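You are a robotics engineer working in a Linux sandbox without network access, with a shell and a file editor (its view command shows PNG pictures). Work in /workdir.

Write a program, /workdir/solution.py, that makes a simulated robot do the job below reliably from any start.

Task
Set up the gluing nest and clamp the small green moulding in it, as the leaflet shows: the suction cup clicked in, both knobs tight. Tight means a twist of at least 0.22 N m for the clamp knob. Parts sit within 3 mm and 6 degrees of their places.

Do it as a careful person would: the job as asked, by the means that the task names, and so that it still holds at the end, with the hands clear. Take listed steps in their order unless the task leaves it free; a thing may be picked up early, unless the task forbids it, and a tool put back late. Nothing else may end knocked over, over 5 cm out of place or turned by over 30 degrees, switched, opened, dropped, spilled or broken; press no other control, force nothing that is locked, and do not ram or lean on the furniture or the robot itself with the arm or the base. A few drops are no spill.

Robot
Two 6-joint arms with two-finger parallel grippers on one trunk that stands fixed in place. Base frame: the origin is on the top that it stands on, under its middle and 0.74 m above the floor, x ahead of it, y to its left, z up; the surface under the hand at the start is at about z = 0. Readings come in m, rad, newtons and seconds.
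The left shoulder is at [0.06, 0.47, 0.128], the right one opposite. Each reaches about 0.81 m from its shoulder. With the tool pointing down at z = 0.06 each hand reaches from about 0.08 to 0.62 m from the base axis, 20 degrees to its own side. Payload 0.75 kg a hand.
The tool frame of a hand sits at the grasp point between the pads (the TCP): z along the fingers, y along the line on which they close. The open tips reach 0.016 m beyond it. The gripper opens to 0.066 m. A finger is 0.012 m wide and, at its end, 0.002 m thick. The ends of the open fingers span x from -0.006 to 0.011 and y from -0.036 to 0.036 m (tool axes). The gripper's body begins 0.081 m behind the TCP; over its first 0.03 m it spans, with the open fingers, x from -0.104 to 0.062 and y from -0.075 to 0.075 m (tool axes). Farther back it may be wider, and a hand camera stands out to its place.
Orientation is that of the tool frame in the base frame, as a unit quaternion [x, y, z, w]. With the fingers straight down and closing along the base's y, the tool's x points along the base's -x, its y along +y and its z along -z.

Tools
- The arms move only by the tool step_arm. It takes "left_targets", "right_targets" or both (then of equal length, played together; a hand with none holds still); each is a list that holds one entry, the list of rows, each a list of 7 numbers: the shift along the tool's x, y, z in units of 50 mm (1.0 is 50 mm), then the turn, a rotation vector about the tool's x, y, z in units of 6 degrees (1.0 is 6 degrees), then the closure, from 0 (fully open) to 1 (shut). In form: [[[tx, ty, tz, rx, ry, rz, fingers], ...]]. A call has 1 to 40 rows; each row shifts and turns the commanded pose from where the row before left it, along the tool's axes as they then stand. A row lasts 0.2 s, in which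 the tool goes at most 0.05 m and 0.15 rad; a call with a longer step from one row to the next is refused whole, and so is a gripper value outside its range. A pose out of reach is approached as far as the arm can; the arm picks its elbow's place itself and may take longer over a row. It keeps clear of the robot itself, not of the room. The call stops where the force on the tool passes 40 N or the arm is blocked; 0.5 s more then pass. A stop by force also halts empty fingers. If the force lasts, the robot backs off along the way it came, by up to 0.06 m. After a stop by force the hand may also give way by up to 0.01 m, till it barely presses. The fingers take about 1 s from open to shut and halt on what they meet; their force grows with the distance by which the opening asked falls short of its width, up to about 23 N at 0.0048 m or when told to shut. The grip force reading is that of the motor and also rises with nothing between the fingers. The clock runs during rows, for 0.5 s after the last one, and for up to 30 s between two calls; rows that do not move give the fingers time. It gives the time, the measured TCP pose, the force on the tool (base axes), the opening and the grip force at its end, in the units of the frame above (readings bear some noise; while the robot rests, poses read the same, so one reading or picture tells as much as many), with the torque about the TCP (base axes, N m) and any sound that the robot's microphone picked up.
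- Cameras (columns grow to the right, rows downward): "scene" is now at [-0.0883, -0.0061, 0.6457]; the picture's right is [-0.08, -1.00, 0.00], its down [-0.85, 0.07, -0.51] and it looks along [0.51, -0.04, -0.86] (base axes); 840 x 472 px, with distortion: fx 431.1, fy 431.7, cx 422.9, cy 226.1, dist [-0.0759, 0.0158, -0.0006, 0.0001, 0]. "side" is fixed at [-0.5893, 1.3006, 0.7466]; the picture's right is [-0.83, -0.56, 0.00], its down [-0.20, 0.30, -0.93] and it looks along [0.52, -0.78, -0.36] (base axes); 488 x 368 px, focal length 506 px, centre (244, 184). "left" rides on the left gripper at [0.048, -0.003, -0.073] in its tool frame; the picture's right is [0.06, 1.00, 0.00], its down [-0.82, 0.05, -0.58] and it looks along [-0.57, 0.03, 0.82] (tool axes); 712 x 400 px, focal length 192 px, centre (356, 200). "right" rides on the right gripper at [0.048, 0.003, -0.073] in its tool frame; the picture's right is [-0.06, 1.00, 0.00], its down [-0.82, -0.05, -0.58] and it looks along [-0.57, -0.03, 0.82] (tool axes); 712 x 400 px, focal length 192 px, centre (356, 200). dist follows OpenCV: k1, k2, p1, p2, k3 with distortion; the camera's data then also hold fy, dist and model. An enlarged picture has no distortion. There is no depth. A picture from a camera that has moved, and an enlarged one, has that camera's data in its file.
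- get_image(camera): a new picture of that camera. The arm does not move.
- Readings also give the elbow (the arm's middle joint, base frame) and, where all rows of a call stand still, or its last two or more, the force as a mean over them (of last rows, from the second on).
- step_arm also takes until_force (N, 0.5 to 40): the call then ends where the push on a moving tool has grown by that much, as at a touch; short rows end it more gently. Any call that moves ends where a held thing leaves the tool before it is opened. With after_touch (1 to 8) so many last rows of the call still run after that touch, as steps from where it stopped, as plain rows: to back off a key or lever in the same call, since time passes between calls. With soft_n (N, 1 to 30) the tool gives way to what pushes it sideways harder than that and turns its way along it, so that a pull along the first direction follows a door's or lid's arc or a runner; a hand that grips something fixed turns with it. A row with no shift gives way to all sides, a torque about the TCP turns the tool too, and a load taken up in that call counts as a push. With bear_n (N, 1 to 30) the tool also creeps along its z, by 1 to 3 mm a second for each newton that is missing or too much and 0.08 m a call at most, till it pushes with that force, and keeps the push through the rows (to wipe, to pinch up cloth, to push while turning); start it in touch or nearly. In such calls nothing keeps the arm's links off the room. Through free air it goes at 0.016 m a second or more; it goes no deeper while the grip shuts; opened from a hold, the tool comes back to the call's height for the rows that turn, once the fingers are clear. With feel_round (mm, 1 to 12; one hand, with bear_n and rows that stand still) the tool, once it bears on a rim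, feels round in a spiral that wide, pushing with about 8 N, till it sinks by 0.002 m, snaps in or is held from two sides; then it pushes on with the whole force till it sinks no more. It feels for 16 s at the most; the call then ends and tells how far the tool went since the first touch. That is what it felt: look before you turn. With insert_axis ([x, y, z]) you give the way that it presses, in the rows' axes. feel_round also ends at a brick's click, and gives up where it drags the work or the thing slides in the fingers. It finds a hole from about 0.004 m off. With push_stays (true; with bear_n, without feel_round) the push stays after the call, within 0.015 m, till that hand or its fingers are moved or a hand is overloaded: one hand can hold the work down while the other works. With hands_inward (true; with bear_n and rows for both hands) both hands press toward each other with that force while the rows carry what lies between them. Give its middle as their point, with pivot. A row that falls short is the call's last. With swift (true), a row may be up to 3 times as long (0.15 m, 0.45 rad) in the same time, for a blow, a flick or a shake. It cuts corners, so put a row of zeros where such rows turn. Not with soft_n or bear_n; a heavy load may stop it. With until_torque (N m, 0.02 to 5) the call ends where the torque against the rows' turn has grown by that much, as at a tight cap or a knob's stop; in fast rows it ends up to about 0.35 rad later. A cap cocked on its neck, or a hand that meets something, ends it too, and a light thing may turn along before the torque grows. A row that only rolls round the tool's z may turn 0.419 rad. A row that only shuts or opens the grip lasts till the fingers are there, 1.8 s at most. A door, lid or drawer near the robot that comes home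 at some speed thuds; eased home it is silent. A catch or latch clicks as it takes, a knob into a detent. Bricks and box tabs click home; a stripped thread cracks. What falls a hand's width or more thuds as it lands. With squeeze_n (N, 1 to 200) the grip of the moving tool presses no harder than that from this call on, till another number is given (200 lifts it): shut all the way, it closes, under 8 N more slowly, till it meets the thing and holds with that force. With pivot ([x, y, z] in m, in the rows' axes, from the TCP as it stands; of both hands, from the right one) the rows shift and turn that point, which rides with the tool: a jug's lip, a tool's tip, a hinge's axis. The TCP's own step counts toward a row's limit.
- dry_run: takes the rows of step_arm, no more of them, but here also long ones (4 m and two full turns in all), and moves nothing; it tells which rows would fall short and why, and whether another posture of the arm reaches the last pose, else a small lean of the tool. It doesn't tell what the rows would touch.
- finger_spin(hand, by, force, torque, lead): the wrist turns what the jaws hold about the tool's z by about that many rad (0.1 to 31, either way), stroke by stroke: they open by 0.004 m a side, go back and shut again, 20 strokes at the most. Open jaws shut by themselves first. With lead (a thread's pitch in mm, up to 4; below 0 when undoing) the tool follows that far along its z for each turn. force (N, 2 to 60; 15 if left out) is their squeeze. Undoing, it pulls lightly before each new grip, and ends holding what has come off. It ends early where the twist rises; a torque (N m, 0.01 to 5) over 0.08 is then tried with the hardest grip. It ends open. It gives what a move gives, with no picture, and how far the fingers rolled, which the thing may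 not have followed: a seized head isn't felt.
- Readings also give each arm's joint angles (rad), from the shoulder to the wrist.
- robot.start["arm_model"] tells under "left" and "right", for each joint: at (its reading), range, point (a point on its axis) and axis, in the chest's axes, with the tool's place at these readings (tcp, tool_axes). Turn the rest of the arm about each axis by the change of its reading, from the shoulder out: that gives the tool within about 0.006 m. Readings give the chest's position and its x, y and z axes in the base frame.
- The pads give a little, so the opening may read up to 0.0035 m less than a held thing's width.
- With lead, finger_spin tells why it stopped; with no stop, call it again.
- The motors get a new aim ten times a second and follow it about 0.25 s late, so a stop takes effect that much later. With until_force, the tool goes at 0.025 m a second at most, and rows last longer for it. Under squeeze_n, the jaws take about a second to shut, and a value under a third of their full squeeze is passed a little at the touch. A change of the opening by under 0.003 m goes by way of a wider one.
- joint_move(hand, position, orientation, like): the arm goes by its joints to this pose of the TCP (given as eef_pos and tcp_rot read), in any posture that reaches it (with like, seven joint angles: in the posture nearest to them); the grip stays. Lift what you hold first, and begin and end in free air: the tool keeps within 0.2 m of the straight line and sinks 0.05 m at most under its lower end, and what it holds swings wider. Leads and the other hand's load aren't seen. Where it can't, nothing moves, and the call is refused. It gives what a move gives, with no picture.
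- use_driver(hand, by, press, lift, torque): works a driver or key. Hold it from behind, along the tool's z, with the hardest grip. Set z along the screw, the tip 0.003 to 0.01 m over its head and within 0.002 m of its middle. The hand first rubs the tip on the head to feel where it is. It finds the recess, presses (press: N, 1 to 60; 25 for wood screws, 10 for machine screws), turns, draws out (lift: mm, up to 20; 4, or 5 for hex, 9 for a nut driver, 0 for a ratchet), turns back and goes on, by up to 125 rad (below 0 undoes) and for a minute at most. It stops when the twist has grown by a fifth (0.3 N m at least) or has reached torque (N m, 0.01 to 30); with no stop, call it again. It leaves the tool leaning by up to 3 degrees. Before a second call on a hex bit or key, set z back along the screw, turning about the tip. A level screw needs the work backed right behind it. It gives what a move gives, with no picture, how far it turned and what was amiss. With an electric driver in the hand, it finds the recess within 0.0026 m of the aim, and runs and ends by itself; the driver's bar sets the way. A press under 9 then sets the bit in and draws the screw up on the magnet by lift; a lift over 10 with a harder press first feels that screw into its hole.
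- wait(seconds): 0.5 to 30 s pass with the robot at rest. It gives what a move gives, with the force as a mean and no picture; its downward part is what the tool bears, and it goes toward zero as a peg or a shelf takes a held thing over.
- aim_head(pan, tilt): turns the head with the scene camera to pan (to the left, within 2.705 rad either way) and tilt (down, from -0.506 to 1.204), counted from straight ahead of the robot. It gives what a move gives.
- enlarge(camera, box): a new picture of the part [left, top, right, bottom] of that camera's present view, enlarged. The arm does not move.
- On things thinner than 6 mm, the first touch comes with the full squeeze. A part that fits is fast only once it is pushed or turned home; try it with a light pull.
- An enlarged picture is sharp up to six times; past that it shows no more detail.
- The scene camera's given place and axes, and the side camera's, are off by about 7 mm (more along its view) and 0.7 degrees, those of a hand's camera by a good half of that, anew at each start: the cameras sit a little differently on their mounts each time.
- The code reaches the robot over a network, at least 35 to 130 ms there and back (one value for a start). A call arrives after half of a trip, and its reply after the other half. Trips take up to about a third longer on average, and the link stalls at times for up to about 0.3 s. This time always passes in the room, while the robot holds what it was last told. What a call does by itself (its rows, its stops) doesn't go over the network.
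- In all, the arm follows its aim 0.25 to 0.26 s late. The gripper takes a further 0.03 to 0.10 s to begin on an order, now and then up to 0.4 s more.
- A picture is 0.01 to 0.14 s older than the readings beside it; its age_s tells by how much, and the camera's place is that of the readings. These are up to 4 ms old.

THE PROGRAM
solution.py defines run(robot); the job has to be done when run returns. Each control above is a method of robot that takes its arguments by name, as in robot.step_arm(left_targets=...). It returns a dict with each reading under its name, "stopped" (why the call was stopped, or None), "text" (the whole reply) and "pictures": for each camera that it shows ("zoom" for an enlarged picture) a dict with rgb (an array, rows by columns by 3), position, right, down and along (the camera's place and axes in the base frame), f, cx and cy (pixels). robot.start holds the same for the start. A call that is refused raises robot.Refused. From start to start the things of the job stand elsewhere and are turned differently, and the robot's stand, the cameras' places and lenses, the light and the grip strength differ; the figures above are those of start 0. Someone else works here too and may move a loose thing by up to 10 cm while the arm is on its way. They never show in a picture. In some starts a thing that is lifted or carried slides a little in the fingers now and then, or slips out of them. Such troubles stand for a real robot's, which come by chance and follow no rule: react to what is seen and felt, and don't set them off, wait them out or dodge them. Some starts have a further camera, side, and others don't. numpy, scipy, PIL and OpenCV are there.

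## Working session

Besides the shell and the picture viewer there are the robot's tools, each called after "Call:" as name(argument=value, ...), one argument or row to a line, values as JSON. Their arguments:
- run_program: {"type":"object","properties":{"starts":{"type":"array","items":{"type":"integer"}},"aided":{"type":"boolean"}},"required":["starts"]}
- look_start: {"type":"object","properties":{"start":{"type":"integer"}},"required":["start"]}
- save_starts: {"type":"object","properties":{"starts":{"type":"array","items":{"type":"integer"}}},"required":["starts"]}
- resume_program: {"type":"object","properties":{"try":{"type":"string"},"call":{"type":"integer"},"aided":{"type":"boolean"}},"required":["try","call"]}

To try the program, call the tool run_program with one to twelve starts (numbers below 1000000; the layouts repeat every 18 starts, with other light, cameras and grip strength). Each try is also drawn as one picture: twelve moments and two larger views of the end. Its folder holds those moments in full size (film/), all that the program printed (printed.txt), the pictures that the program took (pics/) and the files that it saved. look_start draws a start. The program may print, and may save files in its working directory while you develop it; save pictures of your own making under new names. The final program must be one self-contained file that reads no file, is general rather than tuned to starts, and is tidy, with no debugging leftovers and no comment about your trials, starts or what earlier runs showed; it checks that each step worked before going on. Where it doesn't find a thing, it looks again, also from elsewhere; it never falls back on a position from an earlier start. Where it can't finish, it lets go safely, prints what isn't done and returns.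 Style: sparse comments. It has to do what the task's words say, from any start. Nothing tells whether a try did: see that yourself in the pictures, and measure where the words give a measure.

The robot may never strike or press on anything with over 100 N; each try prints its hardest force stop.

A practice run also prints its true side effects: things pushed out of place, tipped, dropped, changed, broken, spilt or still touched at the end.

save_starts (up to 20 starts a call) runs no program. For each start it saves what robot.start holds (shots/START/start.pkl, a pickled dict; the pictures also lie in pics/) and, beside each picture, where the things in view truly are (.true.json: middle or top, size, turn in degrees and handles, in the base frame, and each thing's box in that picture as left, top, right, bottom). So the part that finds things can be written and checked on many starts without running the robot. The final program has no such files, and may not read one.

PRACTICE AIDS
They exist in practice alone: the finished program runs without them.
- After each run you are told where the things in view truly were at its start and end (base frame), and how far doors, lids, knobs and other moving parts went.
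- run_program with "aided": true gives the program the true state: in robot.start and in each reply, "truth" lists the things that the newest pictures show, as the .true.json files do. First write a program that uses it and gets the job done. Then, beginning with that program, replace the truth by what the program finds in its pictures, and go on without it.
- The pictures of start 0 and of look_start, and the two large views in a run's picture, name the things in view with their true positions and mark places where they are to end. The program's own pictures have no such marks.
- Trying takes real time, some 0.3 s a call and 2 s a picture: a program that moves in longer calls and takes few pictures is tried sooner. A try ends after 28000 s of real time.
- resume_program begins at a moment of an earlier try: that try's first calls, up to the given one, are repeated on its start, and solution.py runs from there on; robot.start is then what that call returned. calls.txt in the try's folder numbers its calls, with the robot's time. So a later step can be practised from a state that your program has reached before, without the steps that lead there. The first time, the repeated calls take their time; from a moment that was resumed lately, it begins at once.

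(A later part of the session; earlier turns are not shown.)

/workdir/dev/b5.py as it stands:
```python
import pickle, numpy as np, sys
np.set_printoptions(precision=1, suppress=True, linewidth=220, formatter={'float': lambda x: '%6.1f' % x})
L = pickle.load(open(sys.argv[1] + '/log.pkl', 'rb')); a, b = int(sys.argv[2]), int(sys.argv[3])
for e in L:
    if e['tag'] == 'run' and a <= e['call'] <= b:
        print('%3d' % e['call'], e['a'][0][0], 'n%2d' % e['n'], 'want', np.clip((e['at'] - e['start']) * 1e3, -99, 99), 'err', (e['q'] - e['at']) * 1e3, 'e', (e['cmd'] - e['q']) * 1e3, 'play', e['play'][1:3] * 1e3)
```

```bash
cd /workdir; grep -v "sink" runs/009_start0/say.txt | cut -c1-200 | sed -n '14,400p' | grep -v "width\|   plate\|in hand"
```

```text
   4.9 c16 p13 strap share 0.95 [1.59 0.33 0.33]
   4.9 c17 p14 washer share 0.57 [ 2.12  0.06 -0.57]
   4.9 c18 p15 suction cup share 0.99 [ 2.11 -0.45 -0.13]
   4.9 c19 p16 knob share 0.51 [ 1.9   0.26 -0.56]
   4.9 c20 p17 knob share 0.47 [ 1.43 -0.31 -0.53]
   4.9 c21 p18 tips True
  14.0 c23 p19 cal left True doubt 25.23 moved [ 0.7  -2.78 -0.37]
  20.8 c25 p20 cal left True doubt 3.68 moved [-0.57  0.46 -0.36]
  24.6 c27 p21 cal left True doubt 1.16 moved [-0.52  0.28 -1.06]
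  30.6 c29 p22 cal left True doubt 0.70 moved [-0.05 -0.05 -0.01]
  30.6 c29 p22 errors [-0.73  1.    0.16  0.22 -0.35  0.38  0.09  0.06  0.28 -1.67 -1.34 -0.29
 -0.98 -1.36  0.81  0.3  -0.15 -0.11]
  30.6 c30 p23 tips True
  41.9 c33 p24 cal right True doubt 25.73 moved [-0.69  3.93 -0.64]
  48.1 c35 p25 cal right True doubt 4.15 moved [ 1.71 -0.62  0.58]
  52.4 c37 p26 cal right True doubt 0.86 moved [0.28 0.05 0.31]
  56.0 c39 p27 cal right True doubt 0.71 moved [-0.07 -0.05  0.02]
  56.0 c39 p27 errors [-2.27  1.49 -0.28 -0.03  0.18  0.41  0.1  -0.09 -0.08 -1.68 -0.86  2.96
 -0.06  2.   -3.92 -0.04 -0.13  0.03]
  63.5 c42 p28 sight suction cup 1.00 48 0.57 0.13 z -0.21
  67.6 c45 p28   at [0.3  1.26]
  78.3 c53 p31   hover want 15.50 is [ 0.14  0.06 17.14] ang [ 0.05 -0.07  0.03] F [ 1.  -1.6  1.2] w 24.60
  81.1 c54 p31   seat want -2.00 is [ 0.21 -0.15  0.59] ang [-0.07 -0.12  0.  ] F [-0.3 -0.8  4.4] w 24.60
  82.2 c55 p31    TEXT step_arm heard: snap
  82.2 c55 p31   push want 0.00 is [ 0.26 -0.23 -0.29] ang [-0.12 -0.14 -0.  ] F [-0.3  2.5 14.4] w 24.60
  83.4 c56 p31   relax want 0.00 is [ 0.27 -0.25 -0.2 ] ang [-0.13 -0.14 -0.  ] F [0.2 2.1 6.4] w 24.60
  85.8 c57 p31   open want 0.00 is [-0.18 -0.25 -0.4 ] ang [-0.16 -0.04  0.03] F [-0.4 -1.6  0.6] w 41.80
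  89.7 c60 p32   check 0.94 44 [ 0.84  0.01 -0.67  0.11 -0.74 -0.  ]
  98.0 c63 p33 sight rest block 0.88 133 0.80 0.13 z 0.64
 104.5 c68 p33   at [ 0.52 -1.18]
 122.8 c80 p36   hover want 15.50 is [-0.42  0.26 16.04] ang [ 0.19  0.28 -0.08] F [4.5 8.5 0.8] w 39.40
 125.5 c81 p36   seat want -2.00 is [0.55 0.54 3.77] ang [ 0.55  0.13 -0.09] F [2.7 7.2 0.2] w 39.40
 127.1 c82 p36   open want 0.00 is [1.47 0.4  3.93] ang [ 0.53 -0.11 -0.07] F [2.9 3.2 0.4] w 55.40
 130.6 c85 p37   check 0.89 135 [-0.03  0.28  0.37  0.05 -0.46 -0.04]
 136.7 c87 p38 sight rest block 0.89 135 0.45 0.18 z 0.48
 142.3 c91 p38   at [ 0.68 -0.28]
 154.2 c99 p41   hover want 15.50 is [ 0.23  0.1  17.4 ] ang [-0.07 -0.1   0.15] F [-0.1  0.7  0.5] w 39.40
 157.0 c100 p41   seat want -2.00 is [0.53 0.08 0.33] ang [ 0.15 -0.05  0.19] F [-1.3 -0.5 12. ] w 39.40
 159.4 c101 p41   open want 0.00 is [ 0.46 -0.06  0.7 ] ang [0.06 0.01 0.19] F [-0.5 -3.  -0.3] w 56.30
 162.7 c104 p42   check 0.90 137 [-0.54 -0.32 -0.09 -0.35  0.23  0.37]
 171.6 c107 p43 sight nest pin 0.92 134 1.08 0.04 z 0.81
 177.1 c111 p43   at [ 0.89 -0.58]
 188.9 c119 p46   hover want 18.50 is [-0.13 -0.73 19.82] ang [-0.26 -0.08 -0.13] F [ 3.9 -8.7  1.1] w 13.30
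 192.3 c120 p46   seat want -2.00 is [-0.21 -0.17  0.05] ang [-0.55 -0.33 -0.19] F [ 1.8 -2.5  1.5] w 13.30
 193.8 c121 p46   open want 0.00 is [ 0.12  0.65 -1.61] ang [-0.39 -0.42 -0.13] F [ 1.4 -1.8  1.4] w 30.20
 197.5 c124 p47   check 0.89 125 [ 0.08  0.08  0.49  0.07 -0.61 -0.  ]
 201.7 c126 p48 sight nest pin 0.93 136 0.41 0.10 z 0.40
 207.4 c130 p48   at [0.82 0.12]
 220.8 c140 p51   hover want 18.50 is [ 0.41 -0.57 19.06] ang [ 0.08  0.05 -0.23] F [ 1.7 -2.6  0.6] w 13.30
 223.7 c141 p51   seat want -2.00 is [ 0.16 -0.39  1.71] ang [-0.18 -0.05 -0.08] F [-0.8 -0.5  1.2] w 13.30
 225.3 c142 p51   open want 0.00 is [0.9  0.07 0.42] ang [ 0.   -0.32 -0.07] F [0.  1.4 1. ] w 30.20
 229.0 c145 p52   check 0.91 133 [ 0.53 -0.07  0.41 -0.02 -0.32 -0.  ]
 236.7 c146 p52    TEXT step_arm stopped in row 33 (left hand): the force on the tool passed its limit at 45 N (the readings are from after the stop); the commanded pose is now the measured one
 236.7 c146 p52 TROUBLE the left arm was stopped: stopped in row 33 (left hand): the force on the tool passed its limit at 45 N (the readings are from after the stop); the commanded pose is now the me
 247.0 c150 p53 sight moulding 0.92 292 1.13 0.30 z 0.53
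 253.7 c155 p53   at [ 0.37 -0.95]
 272.6 c169 p56   hover want 14.00 is [-1.32  6.78 12.99] ang [ 0.53 -0.22 -0.07] F [-0.9  3.  -0.9] w 17.10
 275.1 c170 p56   seat want -2.00 is [0.34 4.66 5.72] ang [-0.2  -0.56 -0.01] F [-2.2  3.7  5.4] w 17.40
 277.5 c171 p56   open want 0.00 is [-0.38  4.62  5.6 ] ang [-0.31 -0.26 -0.  ] F [ 1.1 -2.   2.1] w 34.50
 280.7 c174 p57   check 0.86 268 [ 1.01  2.9   4.72 -3.81  2.91 -2.3 ]
 285.3 c176 p58 sight spacer 0.87 98 0.26 0.17 z 0.02
 298.4 c185 p58   at [ 5.11 13.24]
 302.5 c187 p58 TROUBLE empty
 317.2 c192 p59 sight spacer 0.97 111 7.99 0.42 z -0.77
 322.8 c196 p59   at [ 0.59 -0.33]
 334.1 c205 p62   hover want 69.20 is [ 0.82 -0.58 70.27] ang [-0.27 -0.08  0.02] F [0.4 0.6 2. ] w 18.80
 336.2 c206 p62   in want 57.70 is [ 0.31 -0.4  59.1 ] ang [-0.12 -0.04  0.  ] F [-0.3  0.8  1.4] w 18.80
 339.8 c207 p62   in want 4.00 is [-0.26  0.52  5.07] ang [0.08 0.14 0.06] F [0.1 2.  1.4] w 18.80
 341.3 c208 p62   seat want -2.00 is [ 0.06  1.12 -1.15] ang [ 0.35 -0.02 -0.05] F [0.2 0.7 6.3] w 18.80
 343.7 c209 p62   open want 0.00 is [ 0.15  1.12 -0.9 ] ang [ 0.3   0.01 -0.06] F [ 0.  -1.7 -1.1] w 36.00
 347.6 c212 p63   check 0.97 78 [-0.23  0.65 -2.41  0.28  2.05  0.  ]
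 351.4 c214 p64 sight strap 0.98 159 0.17 0.13 z 0.37
 357.0 c218 p64   at [ 0.43 -0.22]
 373.2 c227 p67   hover want 34.20 is [-0.94  0.37 35.71] ang [ 0.08  0.   -0.24] F [ 1.9  5.3 -1.8] w 21.70
 375.4 c228 p67   in want 22.70 is [ 0.29  0.08 23.14] ang [ 0.02 -0.12  0.36] F [ 4.8  8.3 -0.2] w 21.70
 377.1 c229 p67   in want 4.00 is [ 0.41 -0.64  2.22] ang [-0.11 -0.07  0.04] F [ 3.4  8.4 -0.6] w 21.70
 378.4 c230 p67   seat want -2.00 is [ 0.38 -0.21  0.46] ang [ 0.28 -0.24 -0.03] F [3.6 9.5 1.5] w 21.70
 380.0 c231 p67   open want 0.00 is [ 0.88 -0.28  0.63] ang [ 0.47 -0.01 -0.09] F [3.4 8.4 0.9] w 37.70
 383.9 c234 p68   check 0.96 132 [ 0.63 -0.26 -3.73 -2.25 -5.67  0.48]
 395.9 c236 p68    TEXT step_arm the right wrist leant on something, up to 99 N | hardest press of base, trunk or arm so far: 98 N | stopped in row 24 (right hand): the arm was blocked (hand on someth
 395.9 c236 p68 TROUBLE the right arm was stopped: stopped in row 24 (right hand): the arm was blocked (hand on something outside); the commanded pose is now the measured one
 397.4 c237 p68    TEXT step_arm the right wrist leant on something, up to 25 N | hardest press of base, trunk or arm so far: 98 N
 399.6 c238 p68    TEXT step_arm the right wrist leant on something, up to 40 N | hardest press of base, trunk or arm so far: 98 N | stopped in row 8 (right hand): the arm was blocked (hand on somethi
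 399.6 c238 p68 Traceback (most recent call last):
  File "solution.py", line 1238, in run
    try: job.fit_part(kind, s)
         ~~~~~~~~~~~~^^^^^^^^^
  File "solution.py", line 1227, in fit_part
    self.give(part, plan, self.take(part, plan), entry)
                          ~~~~~~~~~^^^^^^^^^^^^
  File "solution.py", line 1128, in take
    self.travel(arm, raised(plan.start @ plan.grasp.pose, TAKE_RISE), rest=2)
    ~~~~~~~~~~~^^^^^^^^^^^^^^^^^^^^^^^^^^^^^^^^^^^^^^^^^^^^^^^^^^^^^^^^^^^^^^
  File "solution.py", line 1091, in travel
    arm.run(self.room.route(arm, T, held), rest)
    ~~~~~~~^^^^^^^^^^^^^^^^^^^^^^^^^^^^^^^^^^^^^
  File "solution.py", line 689, in run
    raise Trouble('the %s arm was stopped: %s' % (self.name, reply['stopped']))
<run_path>.Trouble: the right arm was stopped: stopped in row 24 (right hand): the arm was blocked (hand on something outside); the commanded pose is now the measured one

During handling of the above exception, another exception occurred:

Traceback (most recent call last):
  File "solution.py", line 1240, in run
    say('TROUBLE', e); arm = job.busy; arm.jaws(0.05, 4); arm.glide(raised(arm.pose, 0.05))
                                                          ~~~~~~~~~^^^^^^^^^^^^^^^^^^^^^^^^
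  File "solution.py", line 724, in glide
    return self.run(path, rest, free)
           ~~~~~~~~^^^^^^^^^^^^^^^^^^
  File "solution.py", line 689, in run
    raise Trouble('the %s arm was stopped: %s' % (self.name, reply['stopped']))
<run_path>.Trouble: the right arm was stopped: stopped in row 8 (right hand): the arm was blocked (hand on something outside); the commanded pose is now the measured one
```

```bash
cd /workdir; tail -22 runs/009_start3/say.txt | cut -c1-200; echo; grep -v "sink" runs/009_start1/say.txt | cut -c1-200 | sed -n '30,400p' | grep -v " width\|   plate\|in hand"
```

```text
  20.1 c24 p19 cal left True doubt 25.87 moved [ 3.39 -0.29  0.7 ]
  27.3 c26 p20 cal left True doubt 4.20 moved [ 0.13  0.62 -0.99]
  31.9 c28 p21 cal left True doubt 1.09 moved [0.38 0.01 0.53]
  36.5 c30 p22 cal left True doubt 0.64 moved [-0.15 -0.04  0.1 ]
  36.5 c30 p22 errors [ 1.88 -1.29 -0.53 -0.1   0.16  0.01  0.   -0.09  0.18  0.47  0.12  2.52
 -3.57 -2.58  8.96  0.01 -0.15 -0.  ]
  36.5 c31 p23 tips True
  51.4 c35 p24 cal right True doubt 24.71 moved [-1.06 -3.28 -2.77]
  58.5 c37 p25 cal right True doubt 4.86 moved [-3.    0.92 -0.81]
  63.3 c39 p26 cal right True doubt 0.98 moved [0.42 0.33 0.62]
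  69.3 c41 p27 cal right True doubt 0.69 moved [-0.18  0.04 -0.05]
  69.3 c41 p27 errors [ 1.99 -3.85 -0.46  0.05 -0.38 -1.17 -0.29  0.12  0.14  4.65 -0.14 -1.86
 -0.27  0.56  4.97 -0.02 -0.1  -0.11]
  69.3 c41 p27 Traceback (most recent call last):
  File "solution.py", line 1238, in run
    try: job.fit_part(kind, s)
         ~~~~~~~~~~~~^^^^^^^^^
  File "solution.py", line 1222, in fit_part
    say('TRANSFER', kind.name, plan.arm.name, plan.cost, spot[:3, 3] * 1e3)
                               ^^^^^^^^
AttributeError: 'NoneType' object has no attribute 'arm'


  51.8 c39 p27 cal right True doubt 0.73 moved [-0.02  0.07 -0.22]
  51.8 c39 p27 errors [ 6.08  3.7  -0.84 -0.16  0.34  0.95  0.24 -0.34  0.04 -3.64  1.22  2.39
  1.97  0.43  1.4   0.25  0.37  0.31]
  59.6 c42 p28 sight suction cup 0.98 55 0.87 0.25 z -0.52
  65.5 c46 p28   at [ 0.44 -0.38]
  78.0 c54 p31   hover want 15.50 is [ 0.1  -0.24 16.82] ang [ 0.12 -0.05  0.08] F [-0.6 -1.1  1.7] w 24.10
  80.8 c55 p31    TEXT step_arm heard: snap
  80.8 c55 p31   seat want -2.00 is [ 0.29 -0.33 -0.44] ang [-0.03  0.04  0.23] F [-0.4 -2.5 12.2] w 24.10
  82.0 c56 p31   push want 0.00 is [ 0.24 -0.26 -0.44] ang [-0.11 -0.    0.22] F [-2.  -0.1 13.7] w 24.10
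  83.2 c57 p31   push want 1000.00 is [ 0.29 -0.36 -0.47] ang [-0.24 -0.07  0.22] F [-1.6  1.4 14.6] w 24.10
  84.5 c58 p31   push want 2000.00 is [ 0.37 -0.52 -0.54] ang [-0.39 -0.15  0.21] F [-2.9  4.2 16.9] w 24.10
  85.8 c59 p31   push want 3000.00 is [ 0.39 -0.56 -0.58] ang [-0.52 -0.21  0.21] F [-4.   5.2 17.9] w 24.10
  87.0 c60 p31   push want 4000.00 is [ 0.41 -0.61 -0.48] ang [-0.66 -0.29  0.2 ] F [-4.3  8.2 19.9] w 24.10
  88.3 c61 p31   relax want 0.00 is [ 0.41 -0.84 -0.52] ang [-0.75 -0.24  0.14] F [-1.2  2.8  4.8] w 24.10
  90.3 c62 p31   open want 0.00 is [ 0.62 -0.82 -0.66] ang [-0.75 -0.36  0.09] F [ 1.6 -2.6  0.7] w 42.10
  93.8 c65 p32   check 1.00 55 [-0.03 -0.11 -0.64  0.02  0.22  0.  ]
 103.0 c68 p33 sight rest block 0.85 129 1.34 0.38 z 0.32
 114.3 c76 p33   at [0.33 1.47]
 128.1 c85 p36   hover want 15.50 is [-0.99  0.27 15.34] ang [-0.08  0.04 -0.07] F [-2.2 -2.2  1.1] w 39.20
 130.8 c86 p36   seat want -2.00 is [-0.27  0.01  0.16] ang [-0.01  0.16  0.05] F [-1.  -3.   7.2] w 39.20
 132.4 c87 p36   open want 0.00 is [-0.24 -0.13 -2.78] ang [0.2  0.48 0.08] F [1.2 1.4 1.9] w 56.20
 136.2 c90 p37   check 0.75 114 [ 0.42 -0.05  0.12 -0.08 -0.11  0.54]
 142.9 c91 p37    TEXT step_arm stopped in row 27 (right hand): the force on the tool passed its limit at 60 N (the readings are from after the stop); the commanded pose is now the measured one
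 142.9 c91 p37 TROUBLE the right arm was stopped: stopped in row 27 (right hand): the force on the tool passed its limit at 60 N (the readings are from after the stop); the commanded pose is now the m
 151.6 c95 p38 sight nest pin 0.88 128 0.44 0.16 z 0.43
 164.7 c104 p38   at [4.85 2.38]
 182.5 c118 p41   hover want 18.50 is [-0.46 -3.43 20.31] ang [-0.16 -0.16  0.28] F [-1.9 -2.8 -1. ] w 13.00
 186.1 c119 p41   seat want -2.00 is [1.62 0.68 3.02] ang [ 0.7  -0.43  0.23] F [1.9 3.9 1. ] w 13.30
 187.8 c120 p41   open want 0.00 is [-0.   -1.76 -0.41] ang [ 0.28 -0.08  0.2 ] F [-0.4  1.1  0.8] w 30.20
 191.4 c123 p42   check 0.88 128 [-0.03  0.45  0.49  0.01 -0.54 -0.  ]
 194.7 c125 p43 sight nest pin 0.88 135 0.36 0.33 z 0.23
 207.4 c134 p43   at [5.68 2.58]
 224.4 c148 p46   hover want 18.50 is [ 3.27 -1.66 18.89] ang [-0.05 -0.92  0.65] F [-0.8 -0.7 -1. ] w 13.00
 227.5 c149 p46   seat want -2.00 is [ 7.23  2.99 14.22] ang [ 1.63 -2.08  0.83] F [-0.7  0.7 16. ] w 13.00
 229.1 c150 p46   open want 0.00 is [ 1.51 -3.74 -2.71] ang [-0.21 -0.5   0.77] F [1.  0.2 1.7] w 30.20
 232.5 c153 p47   check 0.27 24 [-0.02  2.   -6.47  3.8  -2.64 -0.  ]
 232.5 c153 p47 Traceback (most recent call last):
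  File "solution.py", line 1238, in run
    try: job.fit_part(kind, s)
         ~~~~~~~~~~~~^^^^^^^^^
  File "solution.py", line 1222, in fit_part
    say('TRANSFER', kind.name, plan.arm.name, plan.cost, spot[:3, 3] * 1e3)
                               ^^^^^^^^
AttributeError: 'NoneType' object has no attribute 'arm'
```

View /workdir/runs/009_start0/film.png

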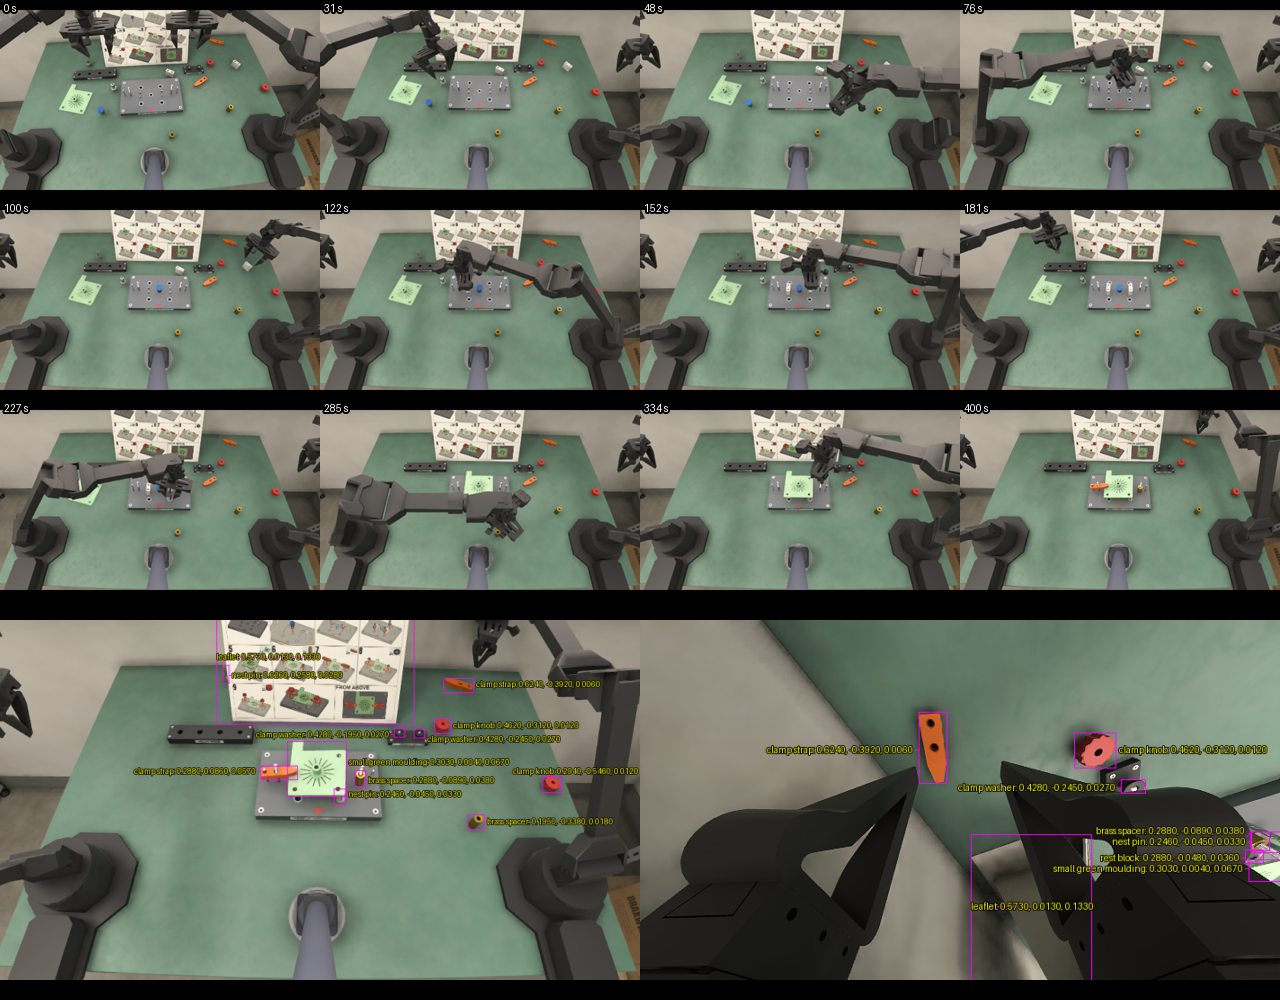

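```bash
cd /workdir; grep -v "sink" runs/009_start2/say.txt | cut -c1-330 | sed -n '75,400p' | grep -v " width\|   plate"; cd dev;  python3 b5.py ../runs/009_start0 156 186 | cut -c1-200
```

```text
 163.4 c104 p43 sight nest pin 0.95 139 0.52 0.47 z 0.80
 170.0 c109 p43   at [ 1.02 -1.77]
 174.1 c112 p44   in hand 0.93 108 [-0.07  0.08  0.23  0.13 -0.25  0.  ] sd [0.09 0.08 0.28 0.11 0.19 2.98]
 179.3 c115 p46   in hand 0.95 109 [-0.13 -0.01  0.28 -0.04  0.07 -0.  ] sd [0.08 0.08 0.29 0.1  0.2  2.97]
 181.8 c117 p46   hover want 18.50 is [-0.57 -0.72 19.96] ang [ 0.03  0.11 -0.1 ] F [-0.1  0.1  0.8] w 13.20
 184.7 c118 p46   seat want -2.00 is [-0.08 -0.33  0.15] ang [ 0.17 -0.04 -0.13] F [0.  0.4 8.1] w 13.20
 186.3 c119 p46   open want 0.00 is [ 0.05 -0.41 -3.8 ] ang [-0.   -0.1  -0.12] F [ 1.7 -1.2  2.1] w 30.00
 190.0 c122 p47   check 0.97 143 [ 0.25 -0.22  0.63  0.02 -0.38  0.  ]
 193.9 c124 p48 sight nest pin 0.91 135 0.40 0.32 z 0.39
 199.5 c128 p48   at [0.24 0.11]
 203.6 c131 p49   in hand 0.97 114 [ 0.2  -0.65  0.38 -0.56 -0.06  0.  ] sd [0.08 0.07 0.27 0.09 0.19 2.98]
 207.8 c134 p51   in hand 0.95 111 [-0.04  0.01 -0.04  0.02  0.   -0.  ] sd [0.08 0.07 0.29 0.09 0.19 2.98]
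 210.4 c136 p51   hover want 18.50 is [-0.45 -0.45 20.18] ang [-0.14  0.12 -0.08] F [-0.4 -0.2  1.4] w 13.20
 213.6 c137 p51   seat want -2.00 is [ 0.06 -0.12  0.35] ang [ 0.06 -0.14 -0.1 ] F [-0.6  2.5 12. ] w 13.20
 215.3 c138 p51   open want 0.00 is [-0.11 -0.43 -3.26] ang [ 0.18 -0.11 -0.12] F [-0.4 -0.6  1.2] w 30.00
 218.6 c141 p52   check 0.97 141 [ 0.24 -0.06  0.82 -0.02 -0.33  0.  ]
 226.1 c143 p53 sight nest pin 1.00 91 0.71 0.49 z 0.27
 228.7 c144 p53    TEXT step_arm the left forearm leant on something, up to 62 N | hardest press of base, trunk or arm so far: 61 N | stopped in row 3 (left hand): the arm was blocked (forearm on something outside); the commanded pose is now the measured one
 228.7 c144 p53 TROUBLE the left arm was stopped: stopped in row 3 (left hand): the arm was blocked (forearm on something outside); the commanded pose is now the measured one
 230.4 c145 p53    TEXT step_arm hardest press of base, trunk or arm so far: 61 N
 232.6 c146 p53    TEXT step_arm the left wrist leant on something, up to 33 N | hardest press of base, trunk or arm so far: 61 N
 240.0 c147 p53    TEXT step_arm the left wrist leant on something, up to 34 N | hardest press of base, trunk or arm so far: 61 N
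 240.0 c148 p54 sight moulding 0.89 294 0.14 0.16 z 0.58
 241.6 c149 p54    TEXT step_arm hardest press of base, trunk or arm so far: 61 N
 243.3 c150 p54    TEXT step_arm hardest press of base, trunk or arm so far: 61 N
 244.5 c151 p54    TEXT step_arm hardest press of base, trunk or arm so far: 61 N
 245.4 c152 p54    TEXT step_arm hardest press of base, trunk or arm so far: 61 N
 246.4 c153 p54    TEXT step_arm hardest press of base, trunk or arm so far: 61 N
 247.8 c154 p54    TEXT step_arm hardest press of base, trunk or arm so far: 61 N
 248.7 c155 p54    TEXT step_arm hardest press of base, trunk or arm so far: 61 N
 248.7 c155 p54   at [0.89 1.9 ]
 250.7 c156 p54    TEXT step_arm hardest press of base, trunk or arm so far: 61 N
 252.8 c157 p54    TEXT step_arm hardest press of base, trunk or arm so far: 61 N
 252.8 c158 p55   in hand 0.97 196 [ 0.2   0.68  0.02  0.09 -0.08  0.01] sd [0.04 0.03 0.08 0.11 0.09 0.04]
 257.0 c159 p55    TEXT step_arm hardest press of base, trunk or arm so far: 61 N
 257.0 c161 p57   in hand 0.97 197 [ 0.05 -0.02  0.01 -0.04  0.   -0.01] sd [0.04 0.03 0.08 0.11 0.09 0.04]
 258.7 c162 p57    TEXT step_arm hardest press of base, trunk or arm so far: 61 N
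 259.7 c163 p57    TEXT step_arm hardest press of base, trunk or arm so far: 61 N
 260.6 c164 p57    TEXT step_arm hardest press of base, trunk or arm so far: 61 N
 260.6 c164 p57   hover want 14.00 is [-0.74  0.03 13.96] ang [ 0.03 -0.04  0.03] F [ 0.5 -0.7  0.9] w 16.40
 263.0 c165 p57    TEXT step_arm hardest press of base, trunk or arm so far: 61 N
 263.0 c165 p57   seat want -2.00 is [ 0.49 -1.37  0.06] ang [-0.19 -0.11  0.11] F [ 0.1 -0.6  3.4] w 16.40
 264.8 c166 p57    TEXT step_arm hardest press of base, trunk or arm so far: 61 N
 264.8 c166 p57   open want 0.00 is [ 1.25 -0.4  -1.8 ] ang [-0.08 -0.31  0.05] F [ 0.4 -0.6  1.6] w 33.60
 266.5 c167 p57    TEXT step_arm hardest press of base, trunk or arm so far: 61 N
 268.7 c168 p57    TEXT step_arm hardest press of base, trunk or arm so far: 61 N
 268.7 c169 p58   check 0.87 233 [ 0.69 -1.14  0.35 -0.03  0.01  0.15]
 274.2 c170 p58    TEXT step_arm hardest press of base, trunk or arm so far: 61 N
 279.0 c171 p58    TEXT step_arm hardest press of base, trunk or arm so far: 61 N
 279.0 c172 p59 sight spacer 0.00 0 0.00 0.00 z -0.23
 279.0 c172 p59 TROUBLE not seen
 280.7 c173 p59    TEXT step_arm hardest press of base, trunk or arm so far: 61 N
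 282.9 c174 p59    TEXT step_arm hardest press of base, trunk or arm so far: 61 N
 285.8 c175 p59    TEXT step_arm hardest press of base, trunk or arm so far: 61 N
 285.8 c176 p60 sight spacer 0.00 0 0.00 0.00 z -0.23
 285.8 c176 p60 TROUBLE not seen
 287.5 c177 p60    TEXT step_arm hardest press of base, trunk or arm so far: 61 N
 289.7 c178 p60    TEXT step_arm hardest press of base, trunk or arm so far: 61 N
 294.1 c179 p60    TEXT step_arm hardest press of base, trunk or arm so far: 61 N
 299.3 c180 p60    TEXT step_arm hardest press of base, trunk or arm so far: 61 N
 299.3 c181 p61 sight strap 1.00 163 0.33 0.22 z 0.12
 300.6 c182 p61    TEXT step_arm hardest press of base, trunk or arm so far: 61 N
 302.4 c183 p61    TEXT step_arm hardest press of base, trunk or arm so far: 61 N
 303.5 c184 p61    TEXT step_arm hardest press of base, trunk or arm so far: 61 N
 304.5 c185 p61    TEXT step_arm hardest press of base, trunk or arm so far: 61 N
 304.5 c185 p61   at [ 0.37 -0.68]
 306.4 c186 p61    TEXT step_arm hardest press of base, trunk or arm so far: 61 N
 308.6 c187 p61    TEXT step_arm hardest press of base, trunk or arm so far: 61 N
 308.6 c188 p62   in hand 0.96 154 [ 0.26 -0.28  0.06  0.07  0.11 -0.04] sd [0.05 0.03 0.13 0.47 0.19 0.07]
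 312.2 c189 p62    TEXT step_arm hardest press of base, trunk or arm so far: 61 N
 312.2 c191 p64   in hand 0.94 152 [-0.04  0.01  0.19 -0.08 -0.05 -0.02] sd [0.05 0.03 0.13 0.46 0.18 0.07]
 313.8 c192 p64    TEXT step_arm hardest press of base, trunk or arm so far: 61 N
 314.7 c193 p64    TEXT step_arm hardest press of base, trunk or arm so far: 61 N
 314.7 c193 p64   hover want 34.20 is [ 0.13  0.27 34.28] ang [-0.02 -0.25 -0.02] F [ 0.  -0.5  0.5] w 21.60
 316.7 c194 p64    TEXT step_arm hardest press of base, trunk or arm so far: 61 N
 316.7 c194 p64   in want 22.70 is [ 0.97 -0.04 22.46] ang [-0.09 -0.18  0.17] F [-0.8 -0.9  1.2] w 21.60
 318.4 c195 p64    TEXT step_arm hardest press of base, trunk or arm so far: 61 N
 318.4 c195 p64   in want 4.00 is [0.32 0.56 4.58] ang [-0.11 -0.07  0.21] F [ 0.7 -1.1  0.2] w 21.60
 320.0 c196 p64    TEXT step_arm hardest press of base, trunk or arm so far: 61 N
 320.0 c196 p64   seat want -2.00 is [ 0.34  0.37 -0.87] ang [-0.14 -0.08  0.21] F [-0.7 -0.4  8.3] w 21.60
 321.6 c197 p64    TEXT step_arm hardest press of base, trunk or arm so far: 61 N
 321.6 c197 p64   open want 0.00 is [ 0.79  1.25 -2.14] ang [-0.1  -0.06  0.14] F [-0.7  0.1  1.4] w 37.60
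 323.1 c198 p64    TEXT step_arm hardest press of base, trunk or arm so far: 61 N
 324.9 c199 p64    TEXT step_arm hardest press of base, trunk or arm so far: 61 N
 324.9 c200 p65   check 0.96 135 [-0.99 -0.22  2.96  0.73  5.01 -0.59]
 329.1 c201 p65    TEXT step_arm hardest press of base, trunk or arm so far: 61 N
 335.8 c202 p65    TEXT step_arm hardest press of base, trunk or arm so far: 61 N
 335.8 c203 p66 sight strap 1.00 162 0.75 0.39 z 0.67
 337.2 c204 p66    TEXT step_arm hardest press of base, trunk or arm so far: 61 N
 339.0 c205 p66    TEXT step_arm hardest press of base, trunk or arm so far: 61 N
 340.1 c206 p66    TEXT step_arm hardest press of base, trunk or arm so far: 61 N
 341.1 c207 p66    TEXT step_arm hardest press of base, trunk or arm so far: 61 N
 342.4 c208 p66    TEXT step_arm hardest press of base, trunk or arm so far: 61 N
 342.4 c208 p66   at [0.3  1.26]
 344.2 c209 p66    TEXT step_arm hardest press of base, trunk or arm so far: 61 N
 346.3 c210 p66    TEXT step_arm hardest press of base, trunk or arm so far: 61 N
 346.3 c211 p67   in hand 0.98 151 [-0.11 -0.22  0.17  0.16 -0.07  0.  ] sd [0.06 0.09 0.12 0.48 0.18 0.07]
 351.3 c212 p67    TEXT step_arm hardest press of base, trunk or arm so far: 61 N
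 351.3 c214 p69   in hand 1.00 154 [ 0.03 -0.01  0.07  0.06 -0.05 -0.01] sd [0.06 0.09 0.12 0.47 0.18 0.07]
 352.9 c215 p69    TEXT step_arm hardest press of base, trunk or arm so far: 61 N
 353.9 c216 p69    TEXT step_arm hardest press of base, trunk or arm so far: 61 N
 353.9 c216 p69   hover want 34.20 is [-0.13  0.16 34.58] ang [ 0.19 -0.18  0.06] F [0.5 0.4 0.4] w 21.60
 355.8 c217 p69    TEXT step_arm hardest press of base, trunk or arm so far: 61 N
 355.8 c217 p69   in want 22.70 is [ 0.22 -0.62 21.77] ang [-0.26  0.41  0.03] F [-0.8 -1.4 -0.6] w 21.60
 357.6 c218 p69    TEXT step_arm hardest press of base, trunk or arm so far: 61 N
 357.6 c218 p69   in want 4.00 is [ 0.36 -0.51  3.93] ang [-0.22  0.47  0.  ] F [-0.3  0.4 -0.1] w 21.60
 358.9 c219 p69    TEXT step_arm hardest press of base, trunk or arm so far: 61 N
 358.9 c219 p69   seat want -2.00 is [ 0.49  0.22 -1.07] ang [ 0.01  0.21 -0.01] F [-1.3 -0.7  8.4] w 21.60
 360.5 c220 p69    TEXT step_arm hardest press of base, trunk or arm so far: 61 N
 360.5 c220 p69   open want 0.00 is [ 0.37  0.5  -1.87] ang [ 0.16  0.21 -0.03] F [0.5 0.7 0.8] w 37.60
 362.0 c221 p69    TEXT step_arm hardest press of base, trunk or arm so far: 61 N
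 363.8 c222 p69    TEXT step_arm hardest press of base, trunk or arm so far: 61 N
 363.8 c223 p70   check 0.97 137 [-0.02 -0.23 -2.77  0.37 -4.64 -0.68]
 368.6 c224 p70    TEXT step_arm hardest press of base, trunk or arm so far: 61 N
 368.6 c225 p71 sight washer 0.73 66 0.72 0.82 z 23.51
 370.3 c226 p71    TEXT step_arm hardest press of base, trunk or arm so far: 61 N
 372.0 c227 p71    TEXT step_arm hardest press of base, trunk or arm so far: 61 N
 373.2 c228 p71    TEXT step_arm hardest press of base, trunk or arm so far: 61 N
 374.2 c229 p71    TEXT step_arm hardest press of base, trunk or arm so far: 61 N
 374.2 c229 p71   at [ 0.94 -0.19]
 376.1 c230 p71    TEXT step_arm hardest press of base, trunk or arm so far: 61 N
 378.3 c231 p71    TEXT step_arm hardest press of base, trunk or arm so far: 61 N
 378.3 c232 p72   in hand 0.75 64 [ 0.92 -0.59 -1.39 -1.01  3.77  0.17] sd [0.24 0.05 0.28 0.51 0.46 2.87]
 382.7 c233 p72    TEXT step_arm hardest press of base, trunk or arm so far: 61 N
 382.7 c235 p74   in hand 0.79 68 [ 0.14  0.05 -0.1  -0.78  0.19  0.19] sd [0.23 0.05 0.26 0.48 0.45 2.76]
 384.4 c236 p74    TEXT step_arm hardest press of base, trunk or arm so far: 61 N
 385.3 c237 p74    TEXT step_arm hardest press of base, trunk or arm so far: 61 N
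 385.3 c237 p74   hover want 22.20 is [ 0.24  0.11 22.43] ang [ 0.21  0.14 -0.15] F [0.9 0.2 2.7] w 22.80
 387.3 c238 p74    TEXT step_arm hardest press of base, trunk or arm so far: 61 N
 387.3 c238 p74   in want 10.70 is [-0.29 -0.22  9.95] ang [-0.07 -0.18 -0.11] F [0.3 0.  1.3] w 22.80
 388.4 c239 p74    TEXT step_arm hardest press of base, trunk or arm so far: 61 N
 388.4 c239 p74   in want 4.00 is [-0.64 -0.43  3.99] ang [-0.05 -0.27 -0.16] F [1.4 0.4 1.8] w 22.80
 390.0 c240 p74    TEXT step_arm hardest press of base, trunk or arm so far: 61 N
 390.0 c240 p74   seat want -2.00 is [-0.87 -0.61 -1.64] ang [-0.01 -0.31 -0.04] F [-0.3 -2.6  3.2] w 22.80
 391.5 c241 p74    TEXT step_arm hardest press of base, trunk or arm so far: 61 N
 391.5 c241 p74   open want 0.00 is [-0.93 -0.97 -4.69] ang [-0.29 -0.14 -0.1 ] F [-0.2 -2.3 -0.9] w 39.80
 393.1 c242 p74    TEXT step_arm hardest press of base, trunk or arm so far: 61 N
 395.2 c243 p74    TEXT step_arm hardest press of base, trunk or arm so far: 61 N
 395.2 c244 p75   check 0.69 38 [-0.93 -0.02  4.35 -4.17  2.96  0.02]
 401.5 c245 p75    TEXT step_arm hardest press of base, trunk or arm so far: 61 N
 401.5 c246 p76 sight washer 0.72 66 0.17 0.36 z 23.90
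 403.2 c247 p76    TEXT step_arm hardest press of base, trunk or arm so far: 61 N
 405.0 c248 p76    TEXT step_arm hardest press of base, trunk or arm so far: 61 N
 406.2 c249 p76    TEXT step_arm hardest press of base, trunk or arm so far: 61 N
 407.1 c250 p76    TEXT step_arm hardest press of base, trunk or arm so far: 61 N
 407.1 c250 p76   at [0.4 0.8]
 409.1 c251 p76    TEXT step_arm hardest press of base, trunk or arm so far: 61 N
 411.2 c252 p76    TEXT step_arm hardest press of base, trunk or arm so far: 61 N
 411.2 c253 p77   in hand 0.78 62 [ 0.47  0.47 -1.53 -1.18  3.81 -0.02] sd [0.2  0.06 0.33 0.63 0.59 2.98]
 416.6 c254 p77    TEXT step_arm hardest press of base, trunk or arm so far: 61 N
 416.6 c256 p79   in hand 0.71 56 [ 0.04  0.01  0.02  0.79  0.41 -0.07] sd [0.2  0.06 0.34 0.64 0.63 2.96]
 418.3 c257 p79    TEXT step_arm hardest press of base, trunk or arm so far: 61 N
 419.3 c258 p79    TEXT step_arm hardest press of base, trunk or arm so far: 61 N
 420.2 c259 p79    TEXT step_arm hardest press of base, trunk or arm so far: 61 N
 420.2 c259 p79   hover want 22.20 is [ 0.85 -0.26 22.29] ang [0.06 0.03 0.1 ] F [-0.2 -0.2  1.2] w 22.40
 422.2 c260 p79    TEXT step_arm hardest press of base, trunk or arm so far: 61 N
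 422.2 c260 p79   in want 10.70 is [ 0.35  0.57 17.81] ang [0.41 0.32 0.2 ] F [-2.2 -5.7 14.6] w 22.40
 422.2 c260 p79 TROUBLE blocked
 423.9 c261 p79    TEXT step_arm hardest press of base, trunk or arm so far: 61 N
 426.1 c262 p79    TEXT step_arm hardest press of base, trunk or arm so far: 61 N
 426.1 c262 p79 TRANSFER knob right 0.22 [60. 60.  0.]
 430.6 c263 p79    TEXT step_arm hardest press of base, trunk or arm so far: 61 N
 430.6 c264 p80 sight knob 0.58 59 0.73 0.15 z 0.25
 432.4 c265 p80    TEXT step_arm hardest press of base, trunk or arm so far: 61 N
 434.1 c266 p80    TEXT step_arm hardest press of base, trunk or arm so far: 61 N
 435.2 c267 p80    TEXT step_arm hardest press of base, trunk or arm so far: 61 N
 436.2 c268 p80    TEXT step_arm hardest press of base, trunk or arm so far: 61 N
 436.2 c268 p80   at [ 1.14 -0.73]
 438.1 c269 p80    TEXT step_arm hardest press of base, trunk or arm so far: 61 N
 440.3 c270 p80    TEXT step_arm hardest press of base, trunk or arm so far: 61 N
 440.3 c271 p81   in hand 0.55 52 [ 1.17 -0.24 -0.86 -2.37  1.06 -0.43] sd [0.17 0.18 0.2  0.46 0.4  2.77]
 440.3 c271 p81 TROUBLE no free way for the right arm
 442.2 c272 p81    TEXT step_arm hardest press of base, trunk or arm so far: 61 N
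 443.9 c273 p81    TEXT step_arm hardest press of base, trunk or arm so far: 61 N
 447.1 c274 p81    TEXT step_arm hardest press of base, trunk or arm so far: 61 N
 447.1 c275 p82 sight knob 0.61 64 0.75 0.73 z 0.42
 448.9 c276 p82    TEXT step_arm hardest press of base, trunk or arm so far: 61 N
 450.6 c277 p82    TEXT step_arm hardest press of base, trunk or arm so far: 61 N
 451.8 c278 p82    TEXT step_arm hardest press of base, trunk or arm so far: 61 N
 452.7 c279 p82    TEXT step_arm hardest press of base, trunk or arm so far: 61 N
 452.7 c279 p82   at [ 0.27 -0.22]
 454.5 c280 p82    TEXT step_arm hardest press of base, trunk or arm so far: 61 N
 456.6 c281 p82    TEXT step_arm hardest press of base, trunk or arm so far: 61 N
 456.6 c282 p83   in hand 0.63 66 [-0.12  0.68 -0.04  1.   -1.92 -0.01] sd [0.14 0.12 0.16 0.34 0.34 2.91]
 460.4 c283 p83    TEXT step_arm hardest press of base, trunk or arm so far: 61 N
 460.4 c285 p85   in hand 0.61 62 [ 0.68  0.22 -0.87 -0.9   1.09 -0.01] sd [0.16 0.13 0.17 0.36 0.35 2.9 ]
 462.0 c286 p85    TEXT step_arm hardest press of base, trunk or arm so far: 61 N
 462.9 c287 p85    TEXT step_arm hardest press of base, trunk or arm so far: 61 N
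 463.9 c288 p85    TEXT step_arm hardest press of base, trunk or arm so far: 61 N
 463.9 c288 p85   hover want 17.20 is [-0.22  0.54 18.52] ang [-0.09  0.06 -0.  ] F [0.5 0.8 1. ] w 34.80
 463.9 c288 p85 Traceback (most recent call last):
  File "solution.py", line 1238, in run
    try: job.fit_part(kind, s)
         ~~~~~~~~~~~~^^^^^^^^^
  File "solution.py", line 1227, in fit_part
    self.give(part, plan, self.take(part, plan), entry)
    ~~~~~~~~~^^^^^^^^^^^^^^^^^^^^^^^^^^^^^^^^^^^^^^^^^^
  File "solution.py", line 1170, in give
    return self.screw(part, arm, T, entry, tell, goal)
           ~~~~~~~~~~^^^^^^^^^^^^^^^^^^^^^^^^^^^^^^^^^
  File "solution.py", line 1194, in screw
    arm.glide(raised(T, entry + h), 2 * MM, tip, free=False); tell('on', entry + h)
                                            ^^^
NameError: name 'tip' is not defined. Did you mean: 'zip'?

157 l n 6 want [   1.3  -97.8  -59.5    0.0   99.0    0.7] err [  -0.6   -9.1    6.3   -1.8    3.5    1.3] e [ -11.7   -1.9  -22.1  -18.5   20.0  -19.1] play [  14.9   -6.3]
159 l n16 want [ -99.0   99.0  -99.0    0.2   99.0  -99.0] err [ -28.0  -21.4   48.1    5.7  -19.7  -11.7] e [  11.1   31.6  -55.7  -26.3   34.1  -10.5] play [  20.0  -10.1]
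162 l n 6 want [  27.3   26.4  -24.4   -5.7   -9.3   11.5] err [  -5.5  -23.9   44.5    5.3  -16.7   -2.5] e [  10.4   34.1  -74.0  -27.3   33.2   -8.3] play [  20.0  -20.0]
163 l n 2 want [   5.5   21.1  -29.7   -5.3    0.0    2.6] err [  -3.9  -20.6   31.6    7.2   -0.4   -2.6] e [  12.0   30.9  -61.1  -29.2   33.6   -6.7] play [  20.0  -20.0]
164 l n 2 want [   3.9   24.6  -41.1   -7.2   10.4    2.5] err [  -1.5  -22.5   41.1    7.7  -10.4   -1.5] e [  12.0   32.8  -70.6  -29.7   33.9   -6.2] play [  20.0  -20.0]
165 l n 2 want [   1.5   23.2  -38.6   -7.7    7.3    1.5] err [  -1.3  -23.2   41.3    7.7  -12.7   -1.5] e [  12.7   33.4  -70.8  -29.7   36.2   -5.3] play [  20.0  -20.0]
166 l n 2 want [   1.3   23.7  -39.4   -7.7   10.4    1.6] err [  -0.3  -23.4   40.9    7.4  -13.5   -1.6] e [  12.5   33.7  -70.4  -29.4   37.0   -4.3] play [  20.0  -20.0]
167 l n 2 want [   0.0   21.4  -48.7   -7.4   23.3    1.5] err [   0.4  -20.4   43.0    7.5  -14.6    0.5] e [  12.1   30.7  -72.5  -29.5   38.1   -5.4] play [  20.0  -20.0]
168 l n 2 want [   0.0   22.0  -36.6   -7.5    6.5    0.0] err [   0.1  -21.6   39.0    7.5  -10.4    0.0] e [  12.0   31.9  -68.5  -29.5   33.9   -5.4] play [  20.0  -20.0]
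169 l n 2 want [   0.0   19.9  -45.4   -7.5   18.5    0.0] err [   0.2  -19.8   45.2    7.6  -18.7    0.0] e [  11.8   30.1  -74.7  -29.6   42.2   -5.4] play [  20.0  -20.0]
170 l n 9 want [   0.0   32.0   -6.1   -7.8  -32.6    0.0] err [   1.1  -29.0   25.3    7.5   -3.8    0.0] e [  10.7   39.2  -54.8  -29.5   20.3   -5.4] play [  20.0  -20.0]
172 l n 3 want [   0.0    0.0  -40.0    0.0   48.6    0.0] err [  -0.6    6.2   40.6    3.7  -13.7   -4.0] e [  10.3   33.5  -70.1  -27.6   37.2   -3.4] play [  20.0  -20.0]
173 l n 5 want [   0.0    0.0  -99.0   -8.4   99.0    2.7] err [   0.6    2.1   52.4    6.6  -21.3   -3.7] e [   9.7   31.4  -81.9  -28.6   44.8   -1.5] play [  20.0  -20.0]
175 l n14 want [ -99.0   99.0  -99.0   -7.9  -11.7  -79.3] err [ -10.5  -50.1   83.6   11.4  -33.2   -1.7] e [  17.8   18.3 -101.1  -33.4   49.7   -1.3] play [  20.0  -20.0]
177 l n 5 want [  10.1   55.9  -28.0  -11.3  -31.3    2.0] err [  -0.5  -31.2   76.7   14.5  -28.4   -7.0] e [  19.2   40.5 -106.2  -36.5   44.9    5.0] play [  20.0  -20.0]
178 l n 5 want [   0.0   48.3  -31.6  -14.6  -33.8    7.4] err [  -0.4  -46.8   59.6    4.5  -28.0   -2.4] e [  19.6   56.1  -89.1  -26.5   44.5    4.5] play [  20.0  -20.0]
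179 l n 3 want [   0.6   49.3  -54.8   -4.5   20.8    2.4] err [  -0.9  -54.4   65.1    2.4  -29.4    1.6] e [  19.8   63.6  -94.6  -24.4   52.9    2.0] play [  20.0  -20.0]
180 l n 3 want [   0.8   54.4  -65.0   -3.1   29.1    0.0] err [  -3.0  -47.4   54.0    3.4  -24.1    0.0] e [  22.5   56.6  -83.5  -25.4   47.6    2.0] play [  20.0  -20.0]
181 l n 3 want [   3.4   47.5  -53.7   -3.4   23.7    0.0] err [  -4.4  -43.2   46.8    1.0  -20.4    2.0] e [  25.7   52.4  -76.3  -23.0   43.9   -0.0] play [  20.0  -20.0]
182 l n 3 want [   4.1   43.3  -46.6    0.0   20.2   -3.6] err [  -4.8  -45.2   51.3   -1.6  -25.5    1.6] e [  27.3   54.4  -80.8  -21.5   49.0   -3.4] play [  20.0  -20.0]
183 l n 3 want [   5.3   45.3  -51.1    0.0   25.2   -0.6] err [  -5.0  -46.0   54.2   -2.9  -27.7   -4.4] e [  27.5   55.3  -83.7  -18.6   51.2    1.7] play [  20.0  -20.0]
184 l n 3 want [   6.1   46.2  -53.9    0.0   27.3    5.8] err [  -5.4  -50.6   60.8    2.5  -29.8   -2.8] e [  27.9   59.8  -90.3  -21.1   53.3    7.1] play [  20.0  -20.0]
185 l n 3 want [   4.4   50.5  -61.0    0.0   30.1    0.9] err [  -4.6  -44.4   50.8   -1.0  -24.8    4.1] e [  27.1   53.6  -80.3  -20.1   48.3    1.9] play [  20.0  -20.0]
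```

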